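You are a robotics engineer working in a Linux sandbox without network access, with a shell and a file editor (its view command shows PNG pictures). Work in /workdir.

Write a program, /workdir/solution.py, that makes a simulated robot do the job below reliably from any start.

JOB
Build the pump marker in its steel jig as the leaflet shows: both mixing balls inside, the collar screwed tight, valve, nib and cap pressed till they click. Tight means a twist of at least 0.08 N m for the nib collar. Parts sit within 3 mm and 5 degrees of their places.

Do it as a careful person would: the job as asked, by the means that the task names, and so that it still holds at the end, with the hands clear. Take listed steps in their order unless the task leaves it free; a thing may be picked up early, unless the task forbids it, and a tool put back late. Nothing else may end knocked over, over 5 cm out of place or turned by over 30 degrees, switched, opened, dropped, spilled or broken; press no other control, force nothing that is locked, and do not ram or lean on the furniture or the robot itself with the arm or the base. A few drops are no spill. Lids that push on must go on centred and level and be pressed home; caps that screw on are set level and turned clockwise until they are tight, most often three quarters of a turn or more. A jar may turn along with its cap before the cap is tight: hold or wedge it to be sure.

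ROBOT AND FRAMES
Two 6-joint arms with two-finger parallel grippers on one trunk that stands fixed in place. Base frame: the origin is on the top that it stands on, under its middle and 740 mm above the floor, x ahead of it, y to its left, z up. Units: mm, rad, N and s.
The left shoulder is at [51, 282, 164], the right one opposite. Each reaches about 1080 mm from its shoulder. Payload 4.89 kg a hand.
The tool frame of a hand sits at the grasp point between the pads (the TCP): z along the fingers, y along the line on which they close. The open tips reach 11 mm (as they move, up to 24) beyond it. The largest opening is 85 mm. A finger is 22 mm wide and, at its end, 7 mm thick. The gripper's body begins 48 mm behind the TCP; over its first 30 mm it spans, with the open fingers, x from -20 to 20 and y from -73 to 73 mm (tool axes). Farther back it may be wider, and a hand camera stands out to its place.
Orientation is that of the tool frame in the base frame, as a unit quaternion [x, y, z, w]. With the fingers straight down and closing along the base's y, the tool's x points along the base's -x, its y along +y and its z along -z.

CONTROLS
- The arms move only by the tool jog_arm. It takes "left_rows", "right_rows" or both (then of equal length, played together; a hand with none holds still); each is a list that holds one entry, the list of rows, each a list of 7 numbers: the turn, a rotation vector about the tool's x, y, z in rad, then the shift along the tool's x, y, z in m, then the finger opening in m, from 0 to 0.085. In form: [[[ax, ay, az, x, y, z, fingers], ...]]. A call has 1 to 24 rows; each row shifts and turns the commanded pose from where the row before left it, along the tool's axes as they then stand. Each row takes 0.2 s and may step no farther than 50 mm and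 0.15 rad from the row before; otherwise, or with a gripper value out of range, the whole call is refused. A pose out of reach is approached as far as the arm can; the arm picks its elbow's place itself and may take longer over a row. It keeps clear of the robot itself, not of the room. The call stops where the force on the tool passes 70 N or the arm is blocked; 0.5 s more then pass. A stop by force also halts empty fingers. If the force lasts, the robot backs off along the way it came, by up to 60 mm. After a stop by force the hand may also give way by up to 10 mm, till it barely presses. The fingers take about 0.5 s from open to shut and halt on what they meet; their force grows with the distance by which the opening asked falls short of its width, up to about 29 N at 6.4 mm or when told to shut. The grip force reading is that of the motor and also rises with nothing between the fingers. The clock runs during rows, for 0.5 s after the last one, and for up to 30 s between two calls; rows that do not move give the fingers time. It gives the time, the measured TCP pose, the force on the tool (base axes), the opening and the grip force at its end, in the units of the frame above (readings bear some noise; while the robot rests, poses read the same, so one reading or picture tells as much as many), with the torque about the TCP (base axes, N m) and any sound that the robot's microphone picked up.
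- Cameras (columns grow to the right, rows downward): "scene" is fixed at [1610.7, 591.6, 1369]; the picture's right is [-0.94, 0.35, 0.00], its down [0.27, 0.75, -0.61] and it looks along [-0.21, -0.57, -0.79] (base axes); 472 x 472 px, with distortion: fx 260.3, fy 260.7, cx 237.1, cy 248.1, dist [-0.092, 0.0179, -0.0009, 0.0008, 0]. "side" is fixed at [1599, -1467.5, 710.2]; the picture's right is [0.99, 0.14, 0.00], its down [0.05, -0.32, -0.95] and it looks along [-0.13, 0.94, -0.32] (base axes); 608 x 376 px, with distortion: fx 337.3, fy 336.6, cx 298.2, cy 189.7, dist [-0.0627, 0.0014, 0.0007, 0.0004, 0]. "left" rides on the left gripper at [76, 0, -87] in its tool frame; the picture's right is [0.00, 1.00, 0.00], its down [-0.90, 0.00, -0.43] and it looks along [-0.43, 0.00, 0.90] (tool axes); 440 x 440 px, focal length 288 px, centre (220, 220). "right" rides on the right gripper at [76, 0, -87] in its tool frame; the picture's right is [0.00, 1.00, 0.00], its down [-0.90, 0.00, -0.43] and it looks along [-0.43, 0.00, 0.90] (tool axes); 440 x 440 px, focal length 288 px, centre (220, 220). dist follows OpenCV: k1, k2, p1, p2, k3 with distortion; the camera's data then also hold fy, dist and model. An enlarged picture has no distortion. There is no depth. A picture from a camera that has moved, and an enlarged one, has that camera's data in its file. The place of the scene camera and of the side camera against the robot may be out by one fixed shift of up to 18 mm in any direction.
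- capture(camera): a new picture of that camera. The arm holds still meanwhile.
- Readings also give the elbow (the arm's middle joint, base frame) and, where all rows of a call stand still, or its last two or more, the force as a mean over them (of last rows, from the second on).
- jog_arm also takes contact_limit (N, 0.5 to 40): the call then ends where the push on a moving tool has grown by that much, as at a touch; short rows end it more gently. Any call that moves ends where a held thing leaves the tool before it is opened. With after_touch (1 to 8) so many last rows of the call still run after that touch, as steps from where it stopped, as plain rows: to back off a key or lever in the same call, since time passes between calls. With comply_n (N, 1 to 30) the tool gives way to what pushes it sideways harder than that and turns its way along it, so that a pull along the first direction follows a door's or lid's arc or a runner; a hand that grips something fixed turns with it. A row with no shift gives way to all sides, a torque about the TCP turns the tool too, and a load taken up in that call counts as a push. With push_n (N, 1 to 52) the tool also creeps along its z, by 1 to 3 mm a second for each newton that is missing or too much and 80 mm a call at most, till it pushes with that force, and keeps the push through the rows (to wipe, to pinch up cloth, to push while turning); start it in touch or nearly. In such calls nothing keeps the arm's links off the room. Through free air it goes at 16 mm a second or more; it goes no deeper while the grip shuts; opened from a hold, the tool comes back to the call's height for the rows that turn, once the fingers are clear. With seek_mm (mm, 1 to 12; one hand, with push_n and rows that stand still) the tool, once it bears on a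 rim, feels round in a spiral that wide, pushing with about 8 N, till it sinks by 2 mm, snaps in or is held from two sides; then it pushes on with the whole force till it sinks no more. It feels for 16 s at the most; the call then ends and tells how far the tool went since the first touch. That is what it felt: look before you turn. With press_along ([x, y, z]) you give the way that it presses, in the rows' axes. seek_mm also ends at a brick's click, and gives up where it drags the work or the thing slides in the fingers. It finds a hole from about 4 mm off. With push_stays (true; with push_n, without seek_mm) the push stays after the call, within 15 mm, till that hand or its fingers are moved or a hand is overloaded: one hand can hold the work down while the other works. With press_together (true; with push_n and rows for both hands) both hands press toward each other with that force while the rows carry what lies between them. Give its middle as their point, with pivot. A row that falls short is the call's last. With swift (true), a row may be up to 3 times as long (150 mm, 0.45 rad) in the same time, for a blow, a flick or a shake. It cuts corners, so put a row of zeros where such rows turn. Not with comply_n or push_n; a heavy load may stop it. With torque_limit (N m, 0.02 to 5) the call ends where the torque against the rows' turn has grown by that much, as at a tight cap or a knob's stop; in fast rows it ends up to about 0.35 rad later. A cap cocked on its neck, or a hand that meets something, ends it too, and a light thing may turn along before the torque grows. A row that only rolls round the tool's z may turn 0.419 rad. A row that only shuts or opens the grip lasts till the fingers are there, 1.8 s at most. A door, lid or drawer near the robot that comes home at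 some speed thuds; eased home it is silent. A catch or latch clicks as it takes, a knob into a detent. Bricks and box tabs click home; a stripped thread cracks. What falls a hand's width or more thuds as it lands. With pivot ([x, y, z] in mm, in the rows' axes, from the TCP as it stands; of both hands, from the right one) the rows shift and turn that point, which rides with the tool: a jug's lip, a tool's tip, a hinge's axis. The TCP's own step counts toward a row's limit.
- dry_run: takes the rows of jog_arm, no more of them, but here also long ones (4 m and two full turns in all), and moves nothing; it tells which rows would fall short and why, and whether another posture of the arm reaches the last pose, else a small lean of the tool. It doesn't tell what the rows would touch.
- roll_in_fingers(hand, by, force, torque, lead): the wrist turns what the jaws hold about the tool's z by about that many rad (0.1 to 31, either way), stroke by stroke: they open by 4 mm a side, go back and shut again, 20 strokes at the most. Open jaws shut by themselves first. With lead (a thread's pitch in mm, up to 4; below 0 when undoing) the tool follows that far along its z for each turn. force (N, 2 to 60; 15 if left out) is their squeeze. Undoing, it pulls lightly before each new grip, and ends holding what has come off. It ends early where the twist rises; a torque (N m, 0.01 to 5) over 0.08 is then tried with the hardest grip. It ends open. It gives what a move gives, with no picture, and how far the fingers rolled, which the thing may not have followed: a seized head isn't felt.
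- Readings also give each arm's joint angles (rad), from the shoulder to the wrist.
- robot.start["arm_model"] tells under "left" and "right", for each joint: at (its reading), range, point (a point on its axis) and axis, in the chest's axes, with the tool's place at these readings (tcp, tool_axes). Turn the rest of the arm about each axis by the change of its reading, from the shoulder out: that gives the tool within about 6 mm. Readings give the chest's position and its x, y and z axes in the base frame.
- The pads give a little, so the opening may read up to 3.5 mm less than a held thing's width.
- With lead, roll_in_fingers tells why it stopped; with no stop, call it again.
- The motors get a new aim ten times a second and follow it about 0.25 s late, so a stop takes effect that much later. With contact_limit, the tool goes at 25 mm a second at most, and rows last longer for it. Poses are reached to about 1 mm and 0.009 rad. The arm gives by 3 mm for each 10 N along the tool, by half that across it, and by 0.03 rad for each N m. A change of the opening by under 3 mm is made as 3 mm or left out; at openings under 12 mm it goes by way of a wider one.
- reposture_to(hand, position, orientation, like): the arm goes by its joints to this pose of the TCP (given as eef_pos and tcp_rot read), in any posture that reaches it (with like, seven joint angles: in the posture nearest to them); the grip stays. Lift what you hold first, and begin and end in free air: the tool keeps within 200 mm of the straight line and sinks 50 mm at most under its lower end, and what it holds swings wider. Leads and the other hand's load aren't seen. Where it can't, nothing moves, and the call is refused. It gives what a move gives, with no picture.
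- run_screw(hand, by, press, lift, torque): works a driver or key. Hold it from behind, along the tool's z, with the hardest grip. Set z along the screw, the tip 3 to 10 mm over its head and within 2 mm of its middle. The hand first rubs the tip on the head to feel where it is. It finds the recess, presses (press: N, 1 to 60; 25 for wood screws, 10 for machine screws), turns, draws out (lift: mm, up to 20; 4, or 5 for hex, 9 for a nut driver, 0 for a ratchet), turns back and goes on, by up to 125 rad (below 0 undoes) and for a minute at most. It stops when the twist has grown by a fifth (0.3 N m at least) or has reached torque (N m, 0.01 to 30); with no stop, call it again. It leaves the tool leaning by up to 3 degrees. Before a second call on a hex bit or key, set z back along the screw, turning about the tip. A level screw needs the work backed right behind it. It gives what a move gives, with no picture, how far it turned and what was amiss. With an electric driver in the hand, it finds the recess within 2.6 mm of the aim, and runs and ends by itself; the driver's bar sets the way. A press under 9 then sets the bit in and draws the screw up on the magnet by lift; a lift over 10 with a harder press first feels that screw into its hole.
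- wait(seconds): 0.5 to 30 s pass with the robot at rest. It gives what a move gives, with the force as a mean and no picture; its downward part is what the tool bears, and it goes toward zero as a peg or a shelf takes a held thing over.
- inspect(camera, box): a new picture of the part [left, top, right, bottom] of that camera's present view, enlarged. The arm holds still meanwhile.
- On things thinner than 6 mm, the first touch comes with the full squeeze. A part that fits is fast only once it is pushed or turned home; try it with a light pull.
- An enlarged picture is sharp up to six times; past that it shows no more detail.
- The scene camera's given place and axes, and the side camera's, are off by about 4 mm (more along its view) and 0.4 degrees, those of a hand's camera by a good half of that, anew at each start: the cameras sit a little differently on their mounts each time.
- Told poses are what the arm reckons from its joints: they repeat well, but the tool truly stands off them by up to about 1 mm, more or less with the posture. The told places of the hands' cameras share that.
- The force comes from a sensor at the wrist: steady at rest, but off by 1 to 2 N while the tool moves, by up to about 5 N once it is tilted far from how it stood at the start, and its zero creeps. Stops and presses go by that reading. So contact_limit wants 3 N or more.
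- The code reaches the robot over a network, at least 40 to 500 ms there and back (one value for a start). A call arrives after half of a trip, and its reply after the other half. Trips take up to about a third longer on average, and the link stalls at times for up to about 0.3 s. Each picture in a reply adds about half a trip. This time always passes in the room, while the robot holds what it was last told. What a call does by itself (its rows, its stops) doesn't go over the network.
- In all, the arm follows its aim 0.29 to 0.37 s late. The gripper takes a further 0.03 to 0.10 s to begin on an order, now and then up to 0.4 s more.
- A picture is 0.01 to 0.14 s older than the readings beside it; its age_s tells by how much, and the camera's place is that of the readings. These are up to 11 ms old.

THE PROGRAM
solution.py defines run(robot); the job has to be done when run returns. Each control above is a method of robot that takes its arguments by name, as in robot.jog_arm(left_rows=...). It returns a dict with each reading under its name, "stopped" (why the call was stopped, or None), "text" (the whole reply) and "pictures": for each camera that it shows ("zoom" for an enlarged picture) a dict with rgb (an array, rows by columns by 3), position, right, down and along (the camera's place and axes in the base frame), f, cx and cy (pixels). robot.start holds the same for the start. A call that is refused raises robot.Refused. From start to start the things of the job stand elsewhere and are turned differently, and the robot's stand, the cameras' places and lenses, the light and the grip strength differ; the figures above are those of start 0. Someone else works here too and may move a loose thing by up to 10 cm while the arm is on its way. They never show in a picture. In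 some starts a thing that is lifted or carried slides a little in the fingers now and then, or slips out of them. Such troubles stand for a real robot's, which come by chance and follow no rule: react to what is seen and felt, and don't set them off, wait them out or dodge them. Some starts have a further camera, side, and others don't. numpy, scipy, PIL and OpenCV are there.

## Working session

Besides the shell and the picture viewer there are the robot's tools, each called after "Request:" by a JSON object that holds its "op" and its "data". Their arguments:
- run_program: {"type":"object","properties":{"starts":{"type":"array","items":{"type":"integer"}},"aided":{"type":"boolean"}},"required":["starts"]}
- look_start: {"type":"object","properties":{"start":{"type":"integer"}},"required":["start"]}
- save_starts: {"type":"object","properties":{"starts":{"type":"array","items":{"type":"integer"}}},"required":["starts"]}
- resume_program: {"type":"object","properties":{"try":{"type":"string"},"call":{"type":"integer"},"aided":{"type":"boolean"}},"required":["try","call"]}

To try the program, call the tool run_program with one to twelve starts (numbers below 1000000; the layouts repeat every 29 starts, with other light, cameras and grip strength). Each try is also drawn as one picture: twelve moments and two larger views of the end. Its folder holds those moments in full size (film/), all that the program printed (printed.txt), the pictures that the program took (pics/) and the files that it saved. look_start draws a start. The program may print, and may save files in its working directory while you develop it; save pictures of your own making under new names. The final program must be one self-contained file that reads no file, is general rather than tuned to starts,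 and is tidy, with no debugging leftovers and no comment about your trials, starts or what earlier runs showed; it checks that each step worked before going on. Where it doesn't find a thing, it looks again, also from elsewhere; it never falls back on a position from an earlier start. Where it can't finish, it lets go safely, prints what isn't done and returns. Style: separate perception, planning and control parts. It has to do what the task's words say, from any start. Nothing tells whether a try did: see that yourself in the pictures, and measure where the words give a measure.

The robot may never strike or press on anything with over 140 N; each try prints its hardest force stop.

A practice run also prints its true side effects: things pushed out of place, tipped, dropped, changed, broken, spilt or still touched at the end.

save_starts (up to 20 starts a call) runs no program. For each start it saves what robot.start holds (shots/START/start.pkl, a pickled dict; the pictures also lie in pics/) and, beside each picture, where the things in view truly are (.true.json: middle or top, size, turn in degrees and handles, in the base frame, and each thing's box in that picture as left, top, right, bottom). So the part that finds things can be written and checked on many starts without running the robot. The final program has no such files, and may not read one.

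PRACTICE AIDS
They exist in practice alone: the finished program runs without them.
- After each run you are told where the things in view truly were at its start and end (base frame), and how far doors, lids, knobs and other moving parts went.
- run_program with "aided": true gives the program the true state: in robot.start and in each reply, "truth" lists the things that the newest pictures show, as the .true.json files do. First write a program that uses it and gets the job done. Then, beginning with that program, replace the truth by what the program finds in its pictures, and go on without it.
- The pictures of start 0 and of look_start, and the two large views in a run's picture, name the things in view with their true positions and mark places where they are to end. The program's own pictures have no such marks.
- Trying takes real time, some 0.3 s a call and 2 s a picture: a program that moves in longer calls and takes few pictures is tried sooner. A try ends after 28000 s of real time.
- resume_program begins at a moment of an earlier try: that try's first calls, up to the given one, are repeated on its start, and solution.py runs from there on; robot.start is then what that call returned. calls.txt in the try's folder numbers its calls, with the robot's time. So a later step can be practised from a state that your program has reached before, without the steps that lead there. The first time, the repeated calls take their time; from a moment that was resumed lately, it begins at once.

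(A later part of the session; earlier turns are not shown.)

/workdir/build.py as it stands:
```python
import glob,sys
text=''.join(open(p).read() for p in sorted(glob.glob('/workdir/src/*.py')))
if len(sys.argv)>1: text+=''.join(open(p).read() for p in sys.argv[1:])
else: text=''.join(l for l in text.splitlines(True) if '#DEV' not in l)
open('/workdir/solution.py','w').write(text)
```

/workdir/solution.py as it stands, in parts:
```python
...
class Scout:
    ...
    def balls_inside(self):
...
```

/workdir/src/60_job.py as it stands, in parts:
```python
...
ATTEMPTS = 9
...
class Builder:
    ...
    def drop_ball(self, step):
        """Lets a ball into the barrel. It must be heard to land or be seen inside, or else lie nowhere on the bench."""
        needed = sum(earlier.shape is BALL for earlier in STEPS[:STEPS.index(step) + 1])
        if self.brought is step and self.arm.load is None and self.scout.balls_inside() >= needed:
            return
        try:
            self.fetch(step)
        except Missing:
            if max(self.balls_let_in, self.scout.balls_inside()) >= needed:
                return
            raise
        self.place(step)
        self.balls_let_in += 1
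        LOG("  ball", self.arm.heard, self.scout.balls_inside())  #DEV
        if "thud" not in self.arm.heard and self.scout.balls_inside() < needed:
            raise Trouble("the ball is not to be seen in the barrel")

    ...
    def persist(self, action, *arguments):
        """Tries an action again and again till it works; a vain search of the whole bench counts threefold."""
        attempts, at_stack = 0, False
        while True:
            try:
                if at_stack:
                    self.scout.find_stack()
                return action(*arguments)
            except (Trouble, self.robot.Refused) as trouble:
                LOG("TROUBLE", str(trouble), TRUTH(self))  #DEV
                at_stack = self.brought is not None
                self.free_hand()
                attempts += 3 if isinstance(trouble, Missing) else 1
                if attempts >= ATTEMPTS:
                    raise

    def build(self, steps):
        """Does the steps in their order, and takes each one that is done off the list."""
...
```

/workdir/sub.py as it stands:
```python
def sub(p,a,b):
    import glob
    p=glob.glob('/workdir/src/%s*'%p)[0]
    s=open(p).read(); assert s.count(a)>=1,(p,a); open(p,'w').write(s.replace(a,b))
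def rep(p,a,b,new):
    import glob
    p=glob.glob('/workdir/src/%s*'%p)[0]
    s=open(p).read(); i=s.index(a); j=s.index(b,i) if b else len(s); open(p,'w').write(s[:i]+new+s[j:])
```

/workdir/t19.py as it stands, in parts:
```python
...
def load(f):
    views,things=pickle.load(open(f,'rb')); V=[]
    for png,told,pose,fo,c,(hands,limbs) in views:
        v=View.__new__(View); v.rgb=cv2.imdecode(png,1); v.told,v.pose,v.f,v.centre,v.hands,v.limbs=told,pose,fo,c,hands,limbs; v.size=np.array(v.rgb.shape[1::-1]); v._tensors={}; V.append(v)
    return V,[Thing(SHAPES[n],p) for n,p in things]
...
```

View /workdir/v/a.png

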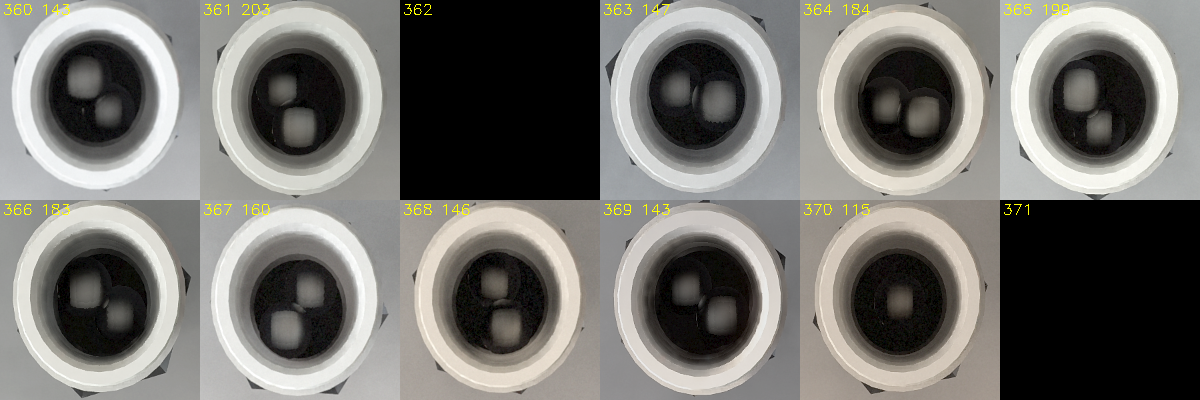

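View /workdir/runs/075_start368/film.png

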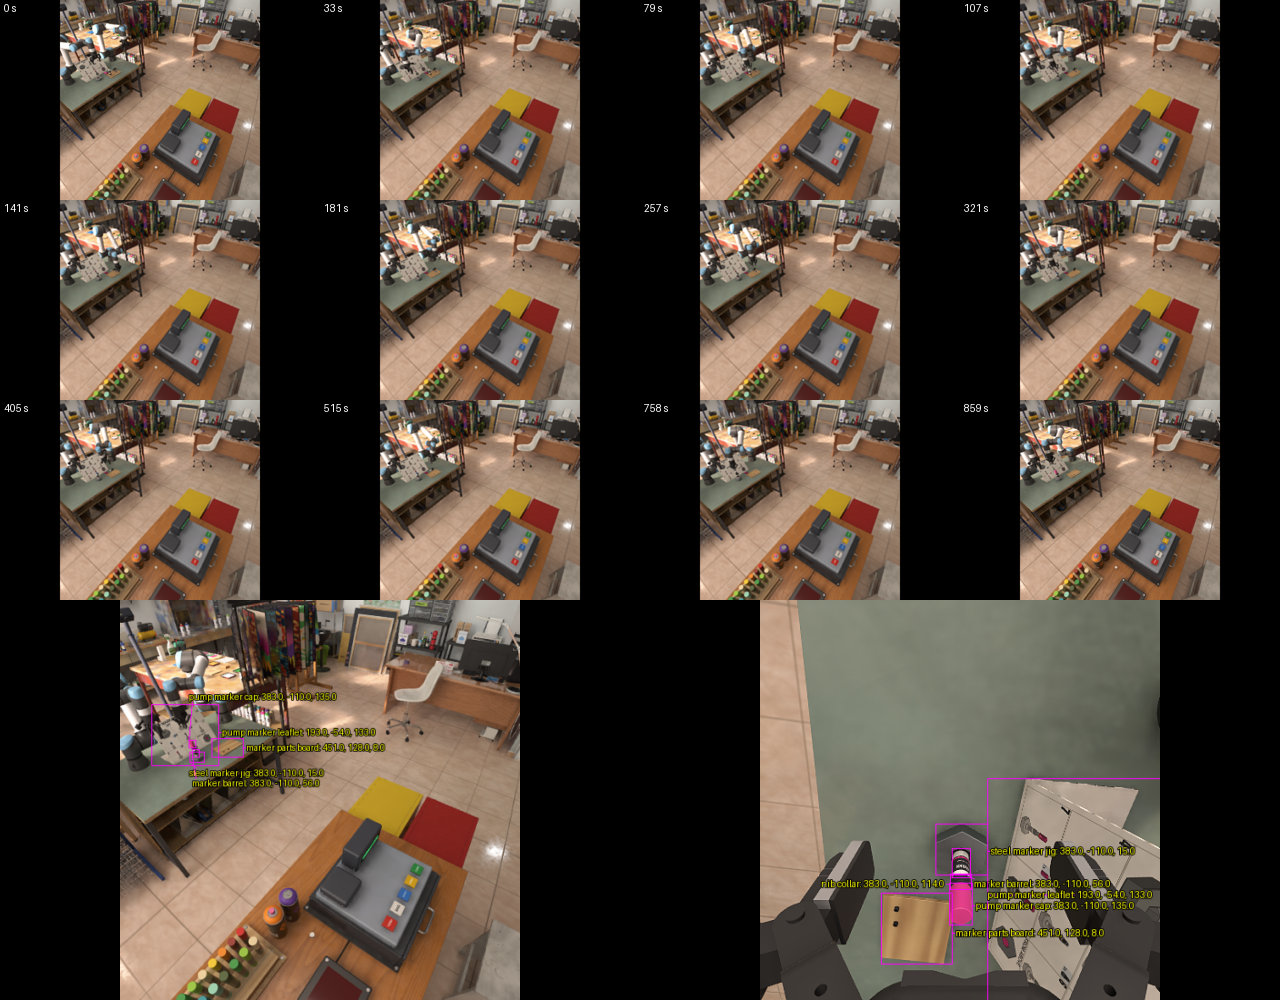

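```bash
cd /workdir && grep -h "^  ball " runs/0[4-7]*_start*/log.txt | wc -l; for d in runs/0[4-7]*_start*; do [ -f $d/log.txt ] && grep "^  ball " $d/log.txt | awk '{printf "%s",$NF}' && echo; done | sort | uniq -c
python3 - <<'E'
from sub import *
sub('60','''"""Lets a ball into the barrel. It must be heard to land or be seen inside, or else lie nowhere on the bench."""''','''"""Lets a ball into the barrel. It must then be seen inside, or else lie nowhere on the bench."""''')
sub('60','''        LOG("  ball", self.arm.heard, self.scout.balls_inside())  #DEV
        if "thud" not in self.arm.heard and self.scout.balls_inside() < needed:
''','''        if self.scout.balls_inside() < needed:
''')
sub('60','''                if attempts >= ATTEMPTS:
                    raise
''','''                if attempts >= ATTEMPTS:
                    raise
                print(f"Trying again, because {trouble}.")
''')
E
grep -n "def drop_ball" -A18 src/60_job.py; python3 build.py && python3 lint.py 1; cp solution.py bak/solution_076_final.py; cp -r src bak/src_076
```

```text
183
     23 
      1 1
     91 12
297:    def drop_ball(self, step):
298-        """Lets a ball into the barrel. It must then be seen inside, or else lie nowhere on the bench."""
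299-        needed = sum(earlier.shape is BALL for earlier in STEPS[:STEPS.index(step) + 1])
300-        if self.brought is step and self.arm.load is None and self.scout.balls_inside() >= needed:
301-            return
302-        try:
303-            self.fetch(step)
304-        except Missing:
305-            if max(self.balls_let_in, self.scout.balls_inside()) >= needed:
306-                return
307-            raise
308-        self.place(step)
309-        self.balls_let_in += 1
310-        if self.scout.balls_inside() < needed:
311-            raise Trouble("the ball is not to be seen in the barrel")
312-
313-    def mount(self, step):
314-        """Sets a part on the stack, unless it already sits there, and fixes it."""
315-        if not (self.brought is step and self.arm.load is None and self.inspect_top(step, step.rest, step.entered)):
once: []
unused in grasps_lengthwise {'goals'}
unused in grasps_askew {'goals'}
unused in edges {'eye'}
undefined set()
2456 lines; long: 0
```

```bash
cd /workdir && cmp solution.py bak/solution_076_final.py && python3 lint.py 1; wc solution.py; cat t34.py
```

```text
once: []
unused in grasps_lengthwise {'goals'}
unused in grasps_askew {'goals'}
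unused in edges {'eye'}
undefined set()
2456 lines; long: 0
  2456  14348 119653 solution.py
import glob,json,cv2,numpy as np,sys,os
J={360:(394,-78),361:(484,-75),362:(458,-47),363:(477,-107),364:(510,-99),365:(391,-99),366:(566,-129),367:(430,-45),368:(383,-110),369:(534,-42),370:(475,27),371:(395,-19)}
ims=[]
for s,xy in J.items():
    last=None
    for f in sorted(glob.glob('runs/075_start%d/pics/*_zoom.json'%s)):
        j=json.load(open(f)); p=np.array(j['position'])
        if np.linalg.norm(p[:2]-xy)<6 and abs(p[2]-275)<10: last=f
    im=np.zeros((200,200,3),np.uint8) if last is None else cv2.resize(cv2.imread(last[:-4]+'png')[70:370,70:370],(200,200))
    im=(255*(im/255.)**.6).astype(np.uint8); cv2.putText(im,'%d %s'%(s,last[-13:-10] if last else ''),(2,14),0,.5,(0,255,255),1); ims.append(im)
cv2.imwrite('v/a.png',np.vstack([np.hstack(ims[:6]),np.hstack(ims[6:])]))
```

Request:
{"op": "run_program", "data": {"starts": [372,373,374,375,376,377,378,379,380,381,382,383], "aided": false}}

```text
start 372: the program ran to its end; ended at 813 s after 355 calls; force stops 0; side effects: none; picture: runs/076_start372/film.png
truly, at the start (base frame, mm): steel marker jig middle [443.0, 1.0, 15.0], turned -152.0 degrees; marker barrel middle [371.0, 171.0, 58.0], turned 1.0 degrees; mixing ball middle [351.0, 274.0, 6.0], turned -138.0 degrees; mixing ball middle [526.0, 318.0, 6.0], turned 172.0 degrees; pump valve middle [428.0, 348.0, 11.0], turned 4.0 degrees; nib collar middle [491.0, 196.0, 23.0], turned 88.0 degrees; felt nib middle [527.0, 265.0, 8.0], turned -91.0 degrees; pump marker cap middle [404.0, 289.0, 24.0], turned 16.0 degrees; marker parts board middle [440.0, 235.0, 8.0], turned 90.0 degrees; pump marker leaflet middle [194.0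, 41.0, 133.0], turned 88.0 degrees
truly, at the end (base frame, mm): steel marker jig middle [443.0, 1.0, 15.0], turned -152.0 degrees; marker barrel middle [443.0, 1.0, 56.0], turned -34.0 degrees; mixing ball middle [446.0, 5.0, 22.0], turned 91.0 degrees; nib collar middle [443.0, 1.0, 114.0], turned 176.0 degrees; felt nib middle [443.0, 1.0, 137.0], turned 64.0 degrees; pump marker cap middle [443.0, 1.0, 135.0], turned 57.0 degrees; pump marker leaflet middle [194.0, 41.0, 133.0], turned 88.0 degrees; marker parts board middle [440.0, 235.0, 8.0], turned 90.0 degrees
The marker is built.

start 373: the program ran to its end; ended at 758 s after 326 calls; force stops 0; side effects: none; picture: runs/076_start373/film.png
truly, at the start (base frame, mm): steel marker jig middle [484.0, -115.0, 15.0], turned -151.0 degrees; marker barrel middle [473.0, -16.0, 14.0], turned -3.0 degrees; mixing ball middle [577.0, 247.0, 6.0], turned 84.0 degrees; mixing ball middle [617.0, 242.0, 6.0], turned -109.0 degrees; pump valve middle [594.0, 86.0, 19.0], turned -161.0 degrees; nib collar middle [531.0, 73.0, 23.0], turned -153.0 degrees; felt nib middle [547.0, 157.0, 16.0], turned -27.0 degrees; pump marker cap middle [513.0, 228.0, 23.0], turned -45.0 degrees; pump marker leaflet middle [297.0, -24.0, 133.0], turned 90.0 degrees; marker parts board middle [540.0, 135.0, 8.0], turned 90.0 degrees; first print browser page middle [287.0, 642.0, 553.0], turned to -44.0 degrees (shut -55.0, open 55.0)
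truly, at the end (base frame, mm): steel marker jig middle [484.0, -115.0, 15.0], turned -151.0 degrees; marker barrel middle [484.0, -115.0, 56.0], turned -93.0 degrees; mixing ball middle [479.0, -115.0, 16.0], turned 83.0 degrees; mixing ball middle [489.0, -115.0, 22.0], turned -34.0 degrees; pump valve middle [484.0, -115.0, 104.0], turned 121.0 degrees; nib collar middle [484.0, -115.0, 114.0], turned 71.0 degrees; felt nib middle [484.0, -115.0, 137.0], turned 55.0 degrees; pump marker cap middle [484.0, -115.0, 135.0], turned 43.0 degrees; pump marker leaflet middle [297.0, -24.0, 133.0], turned 90.0 degrees; marker parts board middle [540.0, 135.0, 8.0], turned 90.0 degrees
truly, parts that move: first print browser page turns from -55 (shut) to 55 (open) degrees: -44 at the start, -44 to -44 on the way, -44 at the end
The marker is built.

start 374: the program ran to its end; ended at 710 s after 353 calls; force stops 0; side effects: none; picture: runs/076_start374/film.png
truly, at the start (base frame, mm): steel marker jig middle [518.0, -62.0, 15.0], turned 76.0 degrees; marker barrel middle [467.0, 196.0, 58.0], turned 76.0 degrees; mixing ball middle [489.0, 102.0, 14.0], turned -14.0 degrees; mixing ball middle [492.0, 272.0, 14.0], turned -149.0 degrees; pump valve middle [404.0, 193.0, 11.0], turned 12.0 degrees; nib collar middle [575.0, 131.0, 19.0], turned -5.0 degrees; felt nib middle [548.0, 196.0, 16.0], turned 121.0 degrees; pump marker cap middle [427.0, 147.0, 24.0], turned -43.0 degrees; marker parts board middle [490.0, 185.0, 8.0], turned 90.0 degrees; pump marker leaflet middle [241.0, 5.0, 133.0], turned 88.0 degrees
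truly, at the end (base frame, mm): steel marker jig middle [518.0, -62.0, 15.0], turned 76.0 degrees; marker barrel middle [518.0, -62.0, 56.0], turned 15.0 degrees; pump valve middle [518.0, -62.0, 104.0], turned -93.0 degrees; nib collar middle [518.0, -62.0, 114.0], turned 45.0 degrees; felt nib middle [518.0, -62.0, 137.0], turned 58.0 degrees; pump marker cap middle [518.0, -62.0, 135.0], turned -99.0 degrees; pump marker leaflet middle [241.0, 5.0, 133.0], turned 88.0 degrees; marker parts board middle [490.0, 185.0, 8.0], turned 90.0 degrees
Trying again, because the hand met something on its way to the ball.
The marker is built.

start 375: the program ran to its end; ended at 782 s after 349 calls; force stops 0; side effects: none; picture: runs/076_start375/film.png
truly, at the start (base frame, mm): steel marker jig middle [495.0, -71.0, 15.0], turned -133.0 degrees; marker barrel middle [510.0, 198.0, 58.0], turned 22.0 degrees; mixing ball middle [406.0, 96.0, 6.0], turned 85.0 degrees; mixing ball middle [606.0, 216.0, 6.0], turned 128.0 degrees; pump valve middle [598.0, 136.0, 19.0], turned 89.0 degrees; nib collar middle [451.0, 173.0, 21.0], turned -177.0 degrees; felt nib middle [563.0, 311.0, 8.0], turned 47.0 degrees; pump marker cap middle [455.0, 335.0, 16.0], turned -83.0 degrees; marker parts board middle [528.0, 165.0, 8.0], turned 96.0 degrees; pump marker leaflet middle [305.0, -16.0, 133.0], turned 91.0 degrees
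truly, at the end (base frame, mm): steel marker jig middle [495.0, -71.0, 15.0], turned -133.0 degrees; marker barrel middle [495.0, -71.0, 56.0], turned -14.0 degrees; mixing ball middle [490.0, -72.0, 22.0], turned 96.0 degrees; mixing ball middle [500.0, -70.0, 16.0], turned 29.0 degrees; pump valve middle [495.0, -71.0, 104.0], turned -16.0 degrees; nib collar middle [495.0, -71.0, 114.0], turned 20.0 degrees; felt nib middle [495.0, -71.0, 137.0], turned 42.0 degrees; pump marker cap middle [495.0, -71.0, 135.0], turned -79.0 degrees; pump marker leaflet middle [304.0, -16.0, 133.0], turned 91.0 degrees; marker parts board middle [528.0, 165.0, 8.0], turned 96.0 degrees
The marker is built.

start 376: the program ran to its end; ended at 866 s after 417 calls; force stops 0; side effects: none; picture: runs/076_start376/film.png
truly, at the start (base frame, mm): steel marker jig middle [384.0, -82.0, 15.0], turned -155.0 degrees; marker barrel middle [323.0, 77.0, 34.0], turned -73.0 degrees; mixing ball middle [506.0, 285.0, 14.0], turned -19.0 degrees; pump valve middle [455.0, 103.0, 19.0], turned 58.0 degrees; nib collar middle [401.0, 201.0, 23.0], turned -137.0 degrees; felt nib middle [455.0, 142.0, 16.0], turned -125.0 degrees; pump marker cap middle [400.0, 250.0, 32.0], turned 90.0 degrees; marker parts board middle [440.0, 185.0, 8.0], turned 90.0 degrees; pump marker leaflet middle [198.0, -2.0, 133.0], turned 89.0 degrees
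truly, at the end (base frame, mm): steel marker jig middle [384.0, -82.0, 15.0], turned -155.0 degrees; marker barrel middle [384.0, -82.0, 56.0], turned 25.0 degrees; pump valve middle [384.0, -82.0, 104.0], turned 8.0 degrees; nib collar middle [384.0, -82.0, 114.0], turned 85.0 degrees; felt nib middle [384.0, -82.0, 137.0], turned 52.0 degrees; pump marker cap middle [384.0, -82.0, 135.0], turned 11.0 degrees; pump marker leaflet middle [198.0, -2.0, 133.0], turned 89.0 degrees; marker parts board middle [440.0, 185.0, 8.0], turned 90.0 degrees
The marker is built.

start 377: the program ran to its end; ended at 866 s after 378 calls; force stops 0; side effects: none; picture: runs/076_start377/film.png
truly, at the start (base frame, mm): steel marker jig middle [483.0, -121.0, 15.0], turned -45.0 degrees; marker barrel middle [493.0, 222.0, 58.0], turned 8.0 degrees; mixing ball middle [407.0, 201.0, 14.0], turned -125.0 degrees; mixing ball middle [487.0, 60.0, 14.0], turned -26.0 degrees; pump valve middle [465.0, 108.0, 19.0], turned 4.0 degrees; nib collar middle [388.0, 111.0, 23.0], turned -36.0 degrees; felt nib middle [513.0, 145.0, 16.0], turned 20.0 degrees; pump marker cap middle [400.0, 14.0, 16.0], turned -35.0 degrees; marker parts board middle [456.0, 140.0, 8.0], turned 89.0 degrees; pump marker leaflet middle [200.0, -62.0, 133.0], turned 97.0 degrees
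truly, at the end (base frame, mm): steel marker jig middle [483.0, -121.0, 15.0], turned -45.0 degrees; marker barrel middle [483.0, -121.0, 56.0], turned -46.0 degrees; nib collar middle [483.0, -121.0, 114.0], turned 103.0 degrees; felt nib middle [483.0, -121.0, 137.0], turned 38.0 degrees; pump marker cap middle [483.0, -121.0, 135.0], turned 165.0 degrees; pump marker leaflet middle [200.0, -62.0, 133.0], turned 97.0 degrees; marker parts board middle [456.0, 141.0, 8.0], turned 89.0 degrees
Trying again, because the cap is no longer where it was.
The marker is built.

start 378: the program ran to its end; ended at 692 s after 321 calls; force stops 0; side effects: none; picture: runs/076_start378/film.png
truly, at the start (base frame, mm): steel marker jig middle [446.0, 65.0, 15.0], turned 8.0 degrees; marker barrel middle [442.0, 331.0, 58.0], turned 141.0 degrees; mixing ball middle [522.0, 192.0, 6.0], turned 72.0 degrees; mixing ball middle [528.0, 161.0, 6.0], turned -1.0 degrees; pump valve middle [472.0, 156.0, 19.0], turned 15.0 degrees; nib collar middle [389.0, 220.0, 23.0], turned -54.0 degrees; felt nib middle [543.0, 332.0, 8.0], turned 14.0 degrees; pump marker cap middle [378.0, 306.0, 24.0], turned -71.0 degrees; marker parts board middle [440.0, 235.0, 8.0], turned 90.0 degrees; pump marker leaflet middle [220.0, 86.0, 133.0], turned 86.0 degrees
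truly, at the end (base frame, mm): steel marker jig middle [446.0, 65.0, 15.0], turned 8.0 degrees; marker barrel middle [446.0, 65.0, 56.0], turned 67.0 degrees; mixing ball middle [451.0, 63.0, 16.0], turned -60.0 degrees; mixing ball middle [441.0, 67.0, 22.0], turned 51.0 degrees; pump valve middle [446.0, 65.0, 104.0], turned -39.0 degrees; nib collar middle [446.0, 65.0, 114.0], turned 62.0 degrees; pump marker cap middle [446.0, 65.0, 135.0], turned 113.0 degrees; pump marker leaflet middle [220.0, 86.0, 133.0], turned 86.0 degrees; marker parts board middle [440.0, 235.0, 8.0], turned 90.0 degrees
The marker is built.

start 379: the program ran to its end; ended at 763 s after 358 calls; force stops 0; side effects: none; picture: runs/076_start379/film.png
truly, at the start (base frame, mm): steel marker jig middle [397.0, -116.0, 15.0], turned -52.0 degrees; marker barrel middle [337.0, 64.0, 31.0], turned 85.0 degrees; mixing ball middle [448.0, 136.0, 14.0], turned -11.0 degrees; mixing ball middle [432.0, 95.0, 14.0], turned 162.0 degrees; nib collar middle [490.0, 155.0, 23.0], turned 167.0 degrees; felt nib middle [506.0, 61.0, 16.0], turned 142.0 degrees; pump marker cap middle [439.0, 223.0, 23.0], turned -164.0 degrees; marker parts board middle [448.0, 141.0, 8.0], turned 97.0 degrees; pump marker leaflet middle [203.0, -80.0, 133.0], turned 88.0 degrees
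truly, at the end (base frame, mm): steel marker jig middle [397.0, -116.0, 15.0], turned -52.0 degrees; marker barrel middle [397.0, -116.0, 56.0], turned 68.0 degrees; mixing ball middle [401.0, -113.0, 16.0], turned -64.0 degrees; mixing ball middle [393.0, -119.0, 22.0], turned 83.0 degrees; pump valve middle [397.0, -116.0, 104.0], turned 169.0 degrees; nib collar middle [397.0, -116.0, 114.0], turned 16.0 degrees; felt nib middle [397.0, -116.0, 137.0], turned 35.0 degrees; pump marker cap middle [397.0, -116.0, 135.0], turned 83.0 degrees; pump marker leaflet middle [203.0, -80.0, 133.0], turned 88.0 degrees; marker parts board middle [448.0, 141.0, 8.0], turned 97.0 degrees
The marker is built.

start 380: the program ran to its end; ended at 718 s after 327 calls; force stops 0; side effects: none; picture: runs/076_start380/film.png
truly, at the start (base frame, mm): steel marker jig middle [477.0, 4.0, 15.0], turned 100.0 degrees; marker barrel middle [441.0, 274.0, 58.0], turned -100.0 degrees; mixing ball middle [515.0, 323.0, 14.0], turned -99.0 degrees; nib collar middle [455.0, 159.0, 23.0], turned -83.0 degrees; felt nib middle [394.0, 349.0, 11.0], turned 105.0 degrees; pump marker cap middle [511.0, 402.0, 16.0], turned -146.0 degrees; marker parts board middle [440.0, 235.0, 8.0], turned 90.0 degrees; pump marker leaflet middle [209.0, -56.0, 133.0], turned 99.0 degrees
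truly, at the end (base frame, mm): steel marker jig middle [477.0, 4.0, 15.0], turned 100.0 degrees; marker barrel middle [477.0, 4.0, 56.0], turned -140.0 degrees; mixing ball middle [481.0, 0.0, 16.0], turned 74.0 degrees; pump valve middle [477.0, 4.0, 104.0], turned 81.0 degrees; nib collar middle [477.0, 4.0, 114.0], turned 62.0 degrees; felt nib middle [477.0, 4.0, 137.0], turned 29.0 degrees; pump marker cap middle [477.0, 4.0, 135.0], turned 91.0 degrees; pump marker leaflet middle [209.0, -56.0, 133.0], turned 99.0 degrees; marker parts board middle [440.0, 235.0, 8.0], turned 90.0 degrees
The marker is built.

start 381: the program ran to its end; ended at 757 s after 374 calls; force stops 0; side effects: none; picture: runs/076_start381/film.png
truly, at the start (base frame, mm): steel marker jig middle [423.0, -56.0, 15.0], turned 91.0 degrees; marker barrel middle [358.0, 10.0, 14.0], turned -103.0 degrees; pump valve middle [598.0, 141.0, 12.0], turned -27.0 degrees; nib collar middle [354.0, 109.0, 15.0], turned -16.0 degrees; felt nib middle [487.0, 102.0, 16.0], turned -71.0 degrees; pump marker cap middle [475.0, 222.0, 23.0], turned -26.0 degrees; marker parts board middle [490.0, 135.0, 8.0], turned 90.0 degrees
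truly, at the end (base frame, mm): steel marker jig middle [423.0, -56.0, 15.0], turned 90.0 degrees; marker barrel middle [423.0, -56.0, 56.0], turned 29.0 degrees; mixing ball middle [418.0, -56.0, 16.0], turned -106.0 degrees; mixing ball middle [426.0, -60.0, 24.0], turned 68.0 degrees; pump valve middle [423.0, -56.0, 104.0], turned 100.0 degrees; nib collar middle [423.0, -56.0, 114.0], turned 125.0 degrees; felt nib middle [423.0, -56.0, 137.0], turned 22.0 degrees; pump marker cap middle [423.0, -56.0, 135.0], turned 46.0 degrees; pump marker leaflet middle [241.0, -26.0, 133.0], turned 91.0 degrees; marker parts board middle [490.0, 135.0, 8.0], turned 90.0 degrees
The marker is built.

start 382: the program ran to its end; ended at 792 s after 366 calls; force stops 0; side effects: none; picture: runs/076_start382/film.png
truly, at the start (base frame, mm): steel marker jig middle [522.0, -71.0, 15.0], turned -168.0 degrees; marker barrel middle [395.0, -12.0, 14.0], turned 164.0 degrees; mixing ball middle [473.0, 167.0, 14.0], turned -17.0 degrees; mixing ball middle [527.0, 152.0, 14.0], turned 75.0 degrees; pump valve middle [403.0, 122.0, 11.0], turned -80.0 degrees; nib collar middle [547.0, 200.0, 23.0], turned -114.0 degrees; felt nib middle [412.0, 249.0, 8.0], turned -30.0 degrees; pump marker cap middle [461.0, 241.0, 22.0], turned 95.0 degrees; pump marker leaflet middle [261.0, -40.0, 133.0], turned 89.0 degrees; marker parts board middle [490.0, 135.0, 8.0], turned 90.0 degrees; first print browser page middle [237.0, 642.0, 553.0], turned to -44.0 degrees (shut -55.0, open 55.0)
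truly, at the end (base frame, mm): steel marker jig middle [522.0, -71.0, 15.0], turned -169.0 degrees; marker barrel middle [522.0, -71.0, 56.0], turned -169.0 degrees; mixing ball middle [526.0, -68.0, 16.0], turned -54.0 degrees; mixing ball middle [518.0, -75.0, 22.0], turned 163.0 degrees; pump valve middle [522.0, -71.0, 104.0], turned -158.0 degrees; nib collar middle [522.0, -71.0, 114.0], turned 15.0 degrees; felt nib middle [522.0, -71.0, 137.0], turned 35.0 degrees; pump marker cap middle [522.0, -71.0, 135.0], turned 60.0 degrees; pump marker leaflet middle [261.0, -40.0, 133.0], turned 89.0 degrees; marker parts board middle [490.0, 135.0, 8.0], turned 90.0 degrees
truly, parts that move: first print browser page turns from -55 (shut) to 55 (open) degrees: -44 at the start, -44 to -44 on the way, -44 at the end
The marker is built.

start 383: the program ran to its end; ended at 718 s after 324 calls; force stops 0; side effects: none; picture: runs/076_start383/film.png
truly, at the start (base frame, mm): steel marker jig middle [535.0, -46.0, 15.0], turned -95.0 degrees; marker barrel middle [487.0, 64.0, 58.0], turned -82.0 degrees; mixing ball middle [481.0, 235.0, 14.0], turned -139.0 degrees; mixing ball middle [526.0, 244.0, 14.0], turned 31.0 degrees; pump valve middle [513.0, 163.0, 19.0], turned -171.0 degrees; nib collar middle [461.0, 129.0, 23.0], turned 3.0 degrees; felt nib middle [436.0, 273.0, 8.0], turned -94.0 degrees; pump marker cap middle [315.0, 240.0, 16.0], turned 155.0 degrees; marker parts board middle [525.0, 150.0, 8.0], turned 107.0 degrees; pump marker leaflet middle [253.0, -122.0, 133.0], turned 85.0 degrees
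truly, at the end (base frame, mm): steel marker jig middle [535.0, -46.0, 15.0], turned -95.0 degrees; marker barrel middle [535.0, -46.0, 56.0], turned -156.0 degrees; mixing ball middle [532.0, -50.0, 23.0], turned 34.0 degrees; mixing ball middle [536.0, -42.0, 16.0], turned -71.0 degrees; pump valve middle [535.0, -46.0, 104.0], turned 107.0 degrees; nib collar middle [535.0, -46.0, 114.0], turned 24.0 degrees; felt nib middle [535.0, -46.0, 137.0], turned -150.0 degrees; pump marker cap middle [535.0, -46.0, 135.0], turned 144.0 degrees; marker parts board middle [525.0, 150.0, 8.0], turned 107.0 degrees; pump marker leaflet middle [253.0, -122.0, 133.0], turned 85.0 degrees
The marker is built.
```

```bash
cd /workdir && cat > t35.py <<'EOF'
import glob,json,cv2,numpy as np
J={372:(443,1),373:(484,-115),374:(518,-62),375:(495,-71),376:(384,-82),377:(483,-121),378:(446,65),379:(397,-116),380:(477,4),381:(423,-56),382:(522,-71),383:(535,-46)}
ims=[]
for s,xy in J.items():
    last=None
    for f in sorted(glob.glob('runs/076_start%d/pics/*_zoom.json'%s)):
        j=json.load(open(f)); p=np.array(j['position'])
        if np.linalg.norm(p[:2]-xy)<6 and abs(p[2]-275)<10: last=f
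    im=np.zeros((260,260,3),np.uint8) if last is None else cv2.resize(cv2.imread(last[:-4]+'png')[70:370,70:370],(260,260))
    im=(255*(im/255.)**.6).astype(np.uint8); cv2.putText(im,'%d %s'%(s,last[-13:-10] if last else ''),(2,14),0,.5,(0,255,255),1); ims.append(im)
cv2.imwrite('v/a.png',np.vstack([np.hstack(ims[:4]),np.hstack(ims[4:8]),np.hstack(ims[8:])]))
EOF
python3 t35.py; ls runs/076_start374; head -c 1500 runs/076_start374/calls.txt
```

```text
calls.txt
film
film.png
pics
printed.txt
solution.py
1 2.8 s jog_arm
2 4.2 s jog_arm
3 6.2 s jog_arm
4 6.2 s inspect
5 6.3 s inspect
6 8.1 s jog_arm
7 8.2 s inspect
8 8.3 s inspect
9 10.7 s jog_arm
10 10.8 s inspect
11 10.9 s inspect
12 12.7 s jog_arm
13 12.7 s inspect
14 12.8 s inspect
15 18.5 s jog_arm
16 20.2 s jog_arm
17 20.4 s capture
18 30.9 s jog_arm
19 31.0 s inspect
20 32.7 s jog_arm
21 32.8 s inspect
22 36.7 s jog_arm
23 36.8 s inspect
24 38.4 s jog_arm
25 38.5 s inspect
26 41.9 s jog_arm
27 42.0 s inspect
28 43.6 s jog_arm
29 43.7 s inspect
30 52.6 s jog_arm
31 55.0 s jog_arm
32 55.1 s inspect
33 60.0 s jog_arm
34 60.0 s inspect
35 64.0 s jog_arm
36 64.1 s inspect
37 69.8 s jog_arm
38 73.4 s jog_arm
39 73.5 s inspect
40 76.9 s jog_arm
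41 77.0 s inspect
42 79.0 s jog_arm
43 79.1 s inspect
44 80.7 s jog_arm
45 85.8 s jog_arm
46 85.9 s inspect
47 88.9 s jog_arm
48 89.0 s inspect
49 89.1 s inspect
50 93.0 s jog_arm
51 93.0 s inspect
52 93.1 s inspect
53 95.8 s jog_arm
54 100.5 s jog_arm
55 102.0 s jog_arm
56 103.6 s jog_arm
57 106.0 s jog_arm
58 107.3 s jog_arm
59 107.3 s inspect
60 107.5 s inspect
61 110.0 s jog_arm
62 115.1 s jog_arm
63 115.2 s inspect
64 119.8 s jog_arm
65 119.9 s inspect
66 123.5 s jog_arm
67 123.7 s inspect
68 128.8 s jog_arm
69 132.5 s jog_arm
70 132.6 s inspect
71 136.2 s jog_arm
72 136.2 s inspect
73 138.2 s jog_arm
74 138.3 s inspect
75 140.1 s jog_arm
76 142.6 s jog_arm
77 142.6 s inspect
78 147.8 s jog_arm
79 147.9 s inspect
80 148.0 s inspect
81 150.7 s jog_arm
82 150.7 s inspect
83 150.9 s i
```

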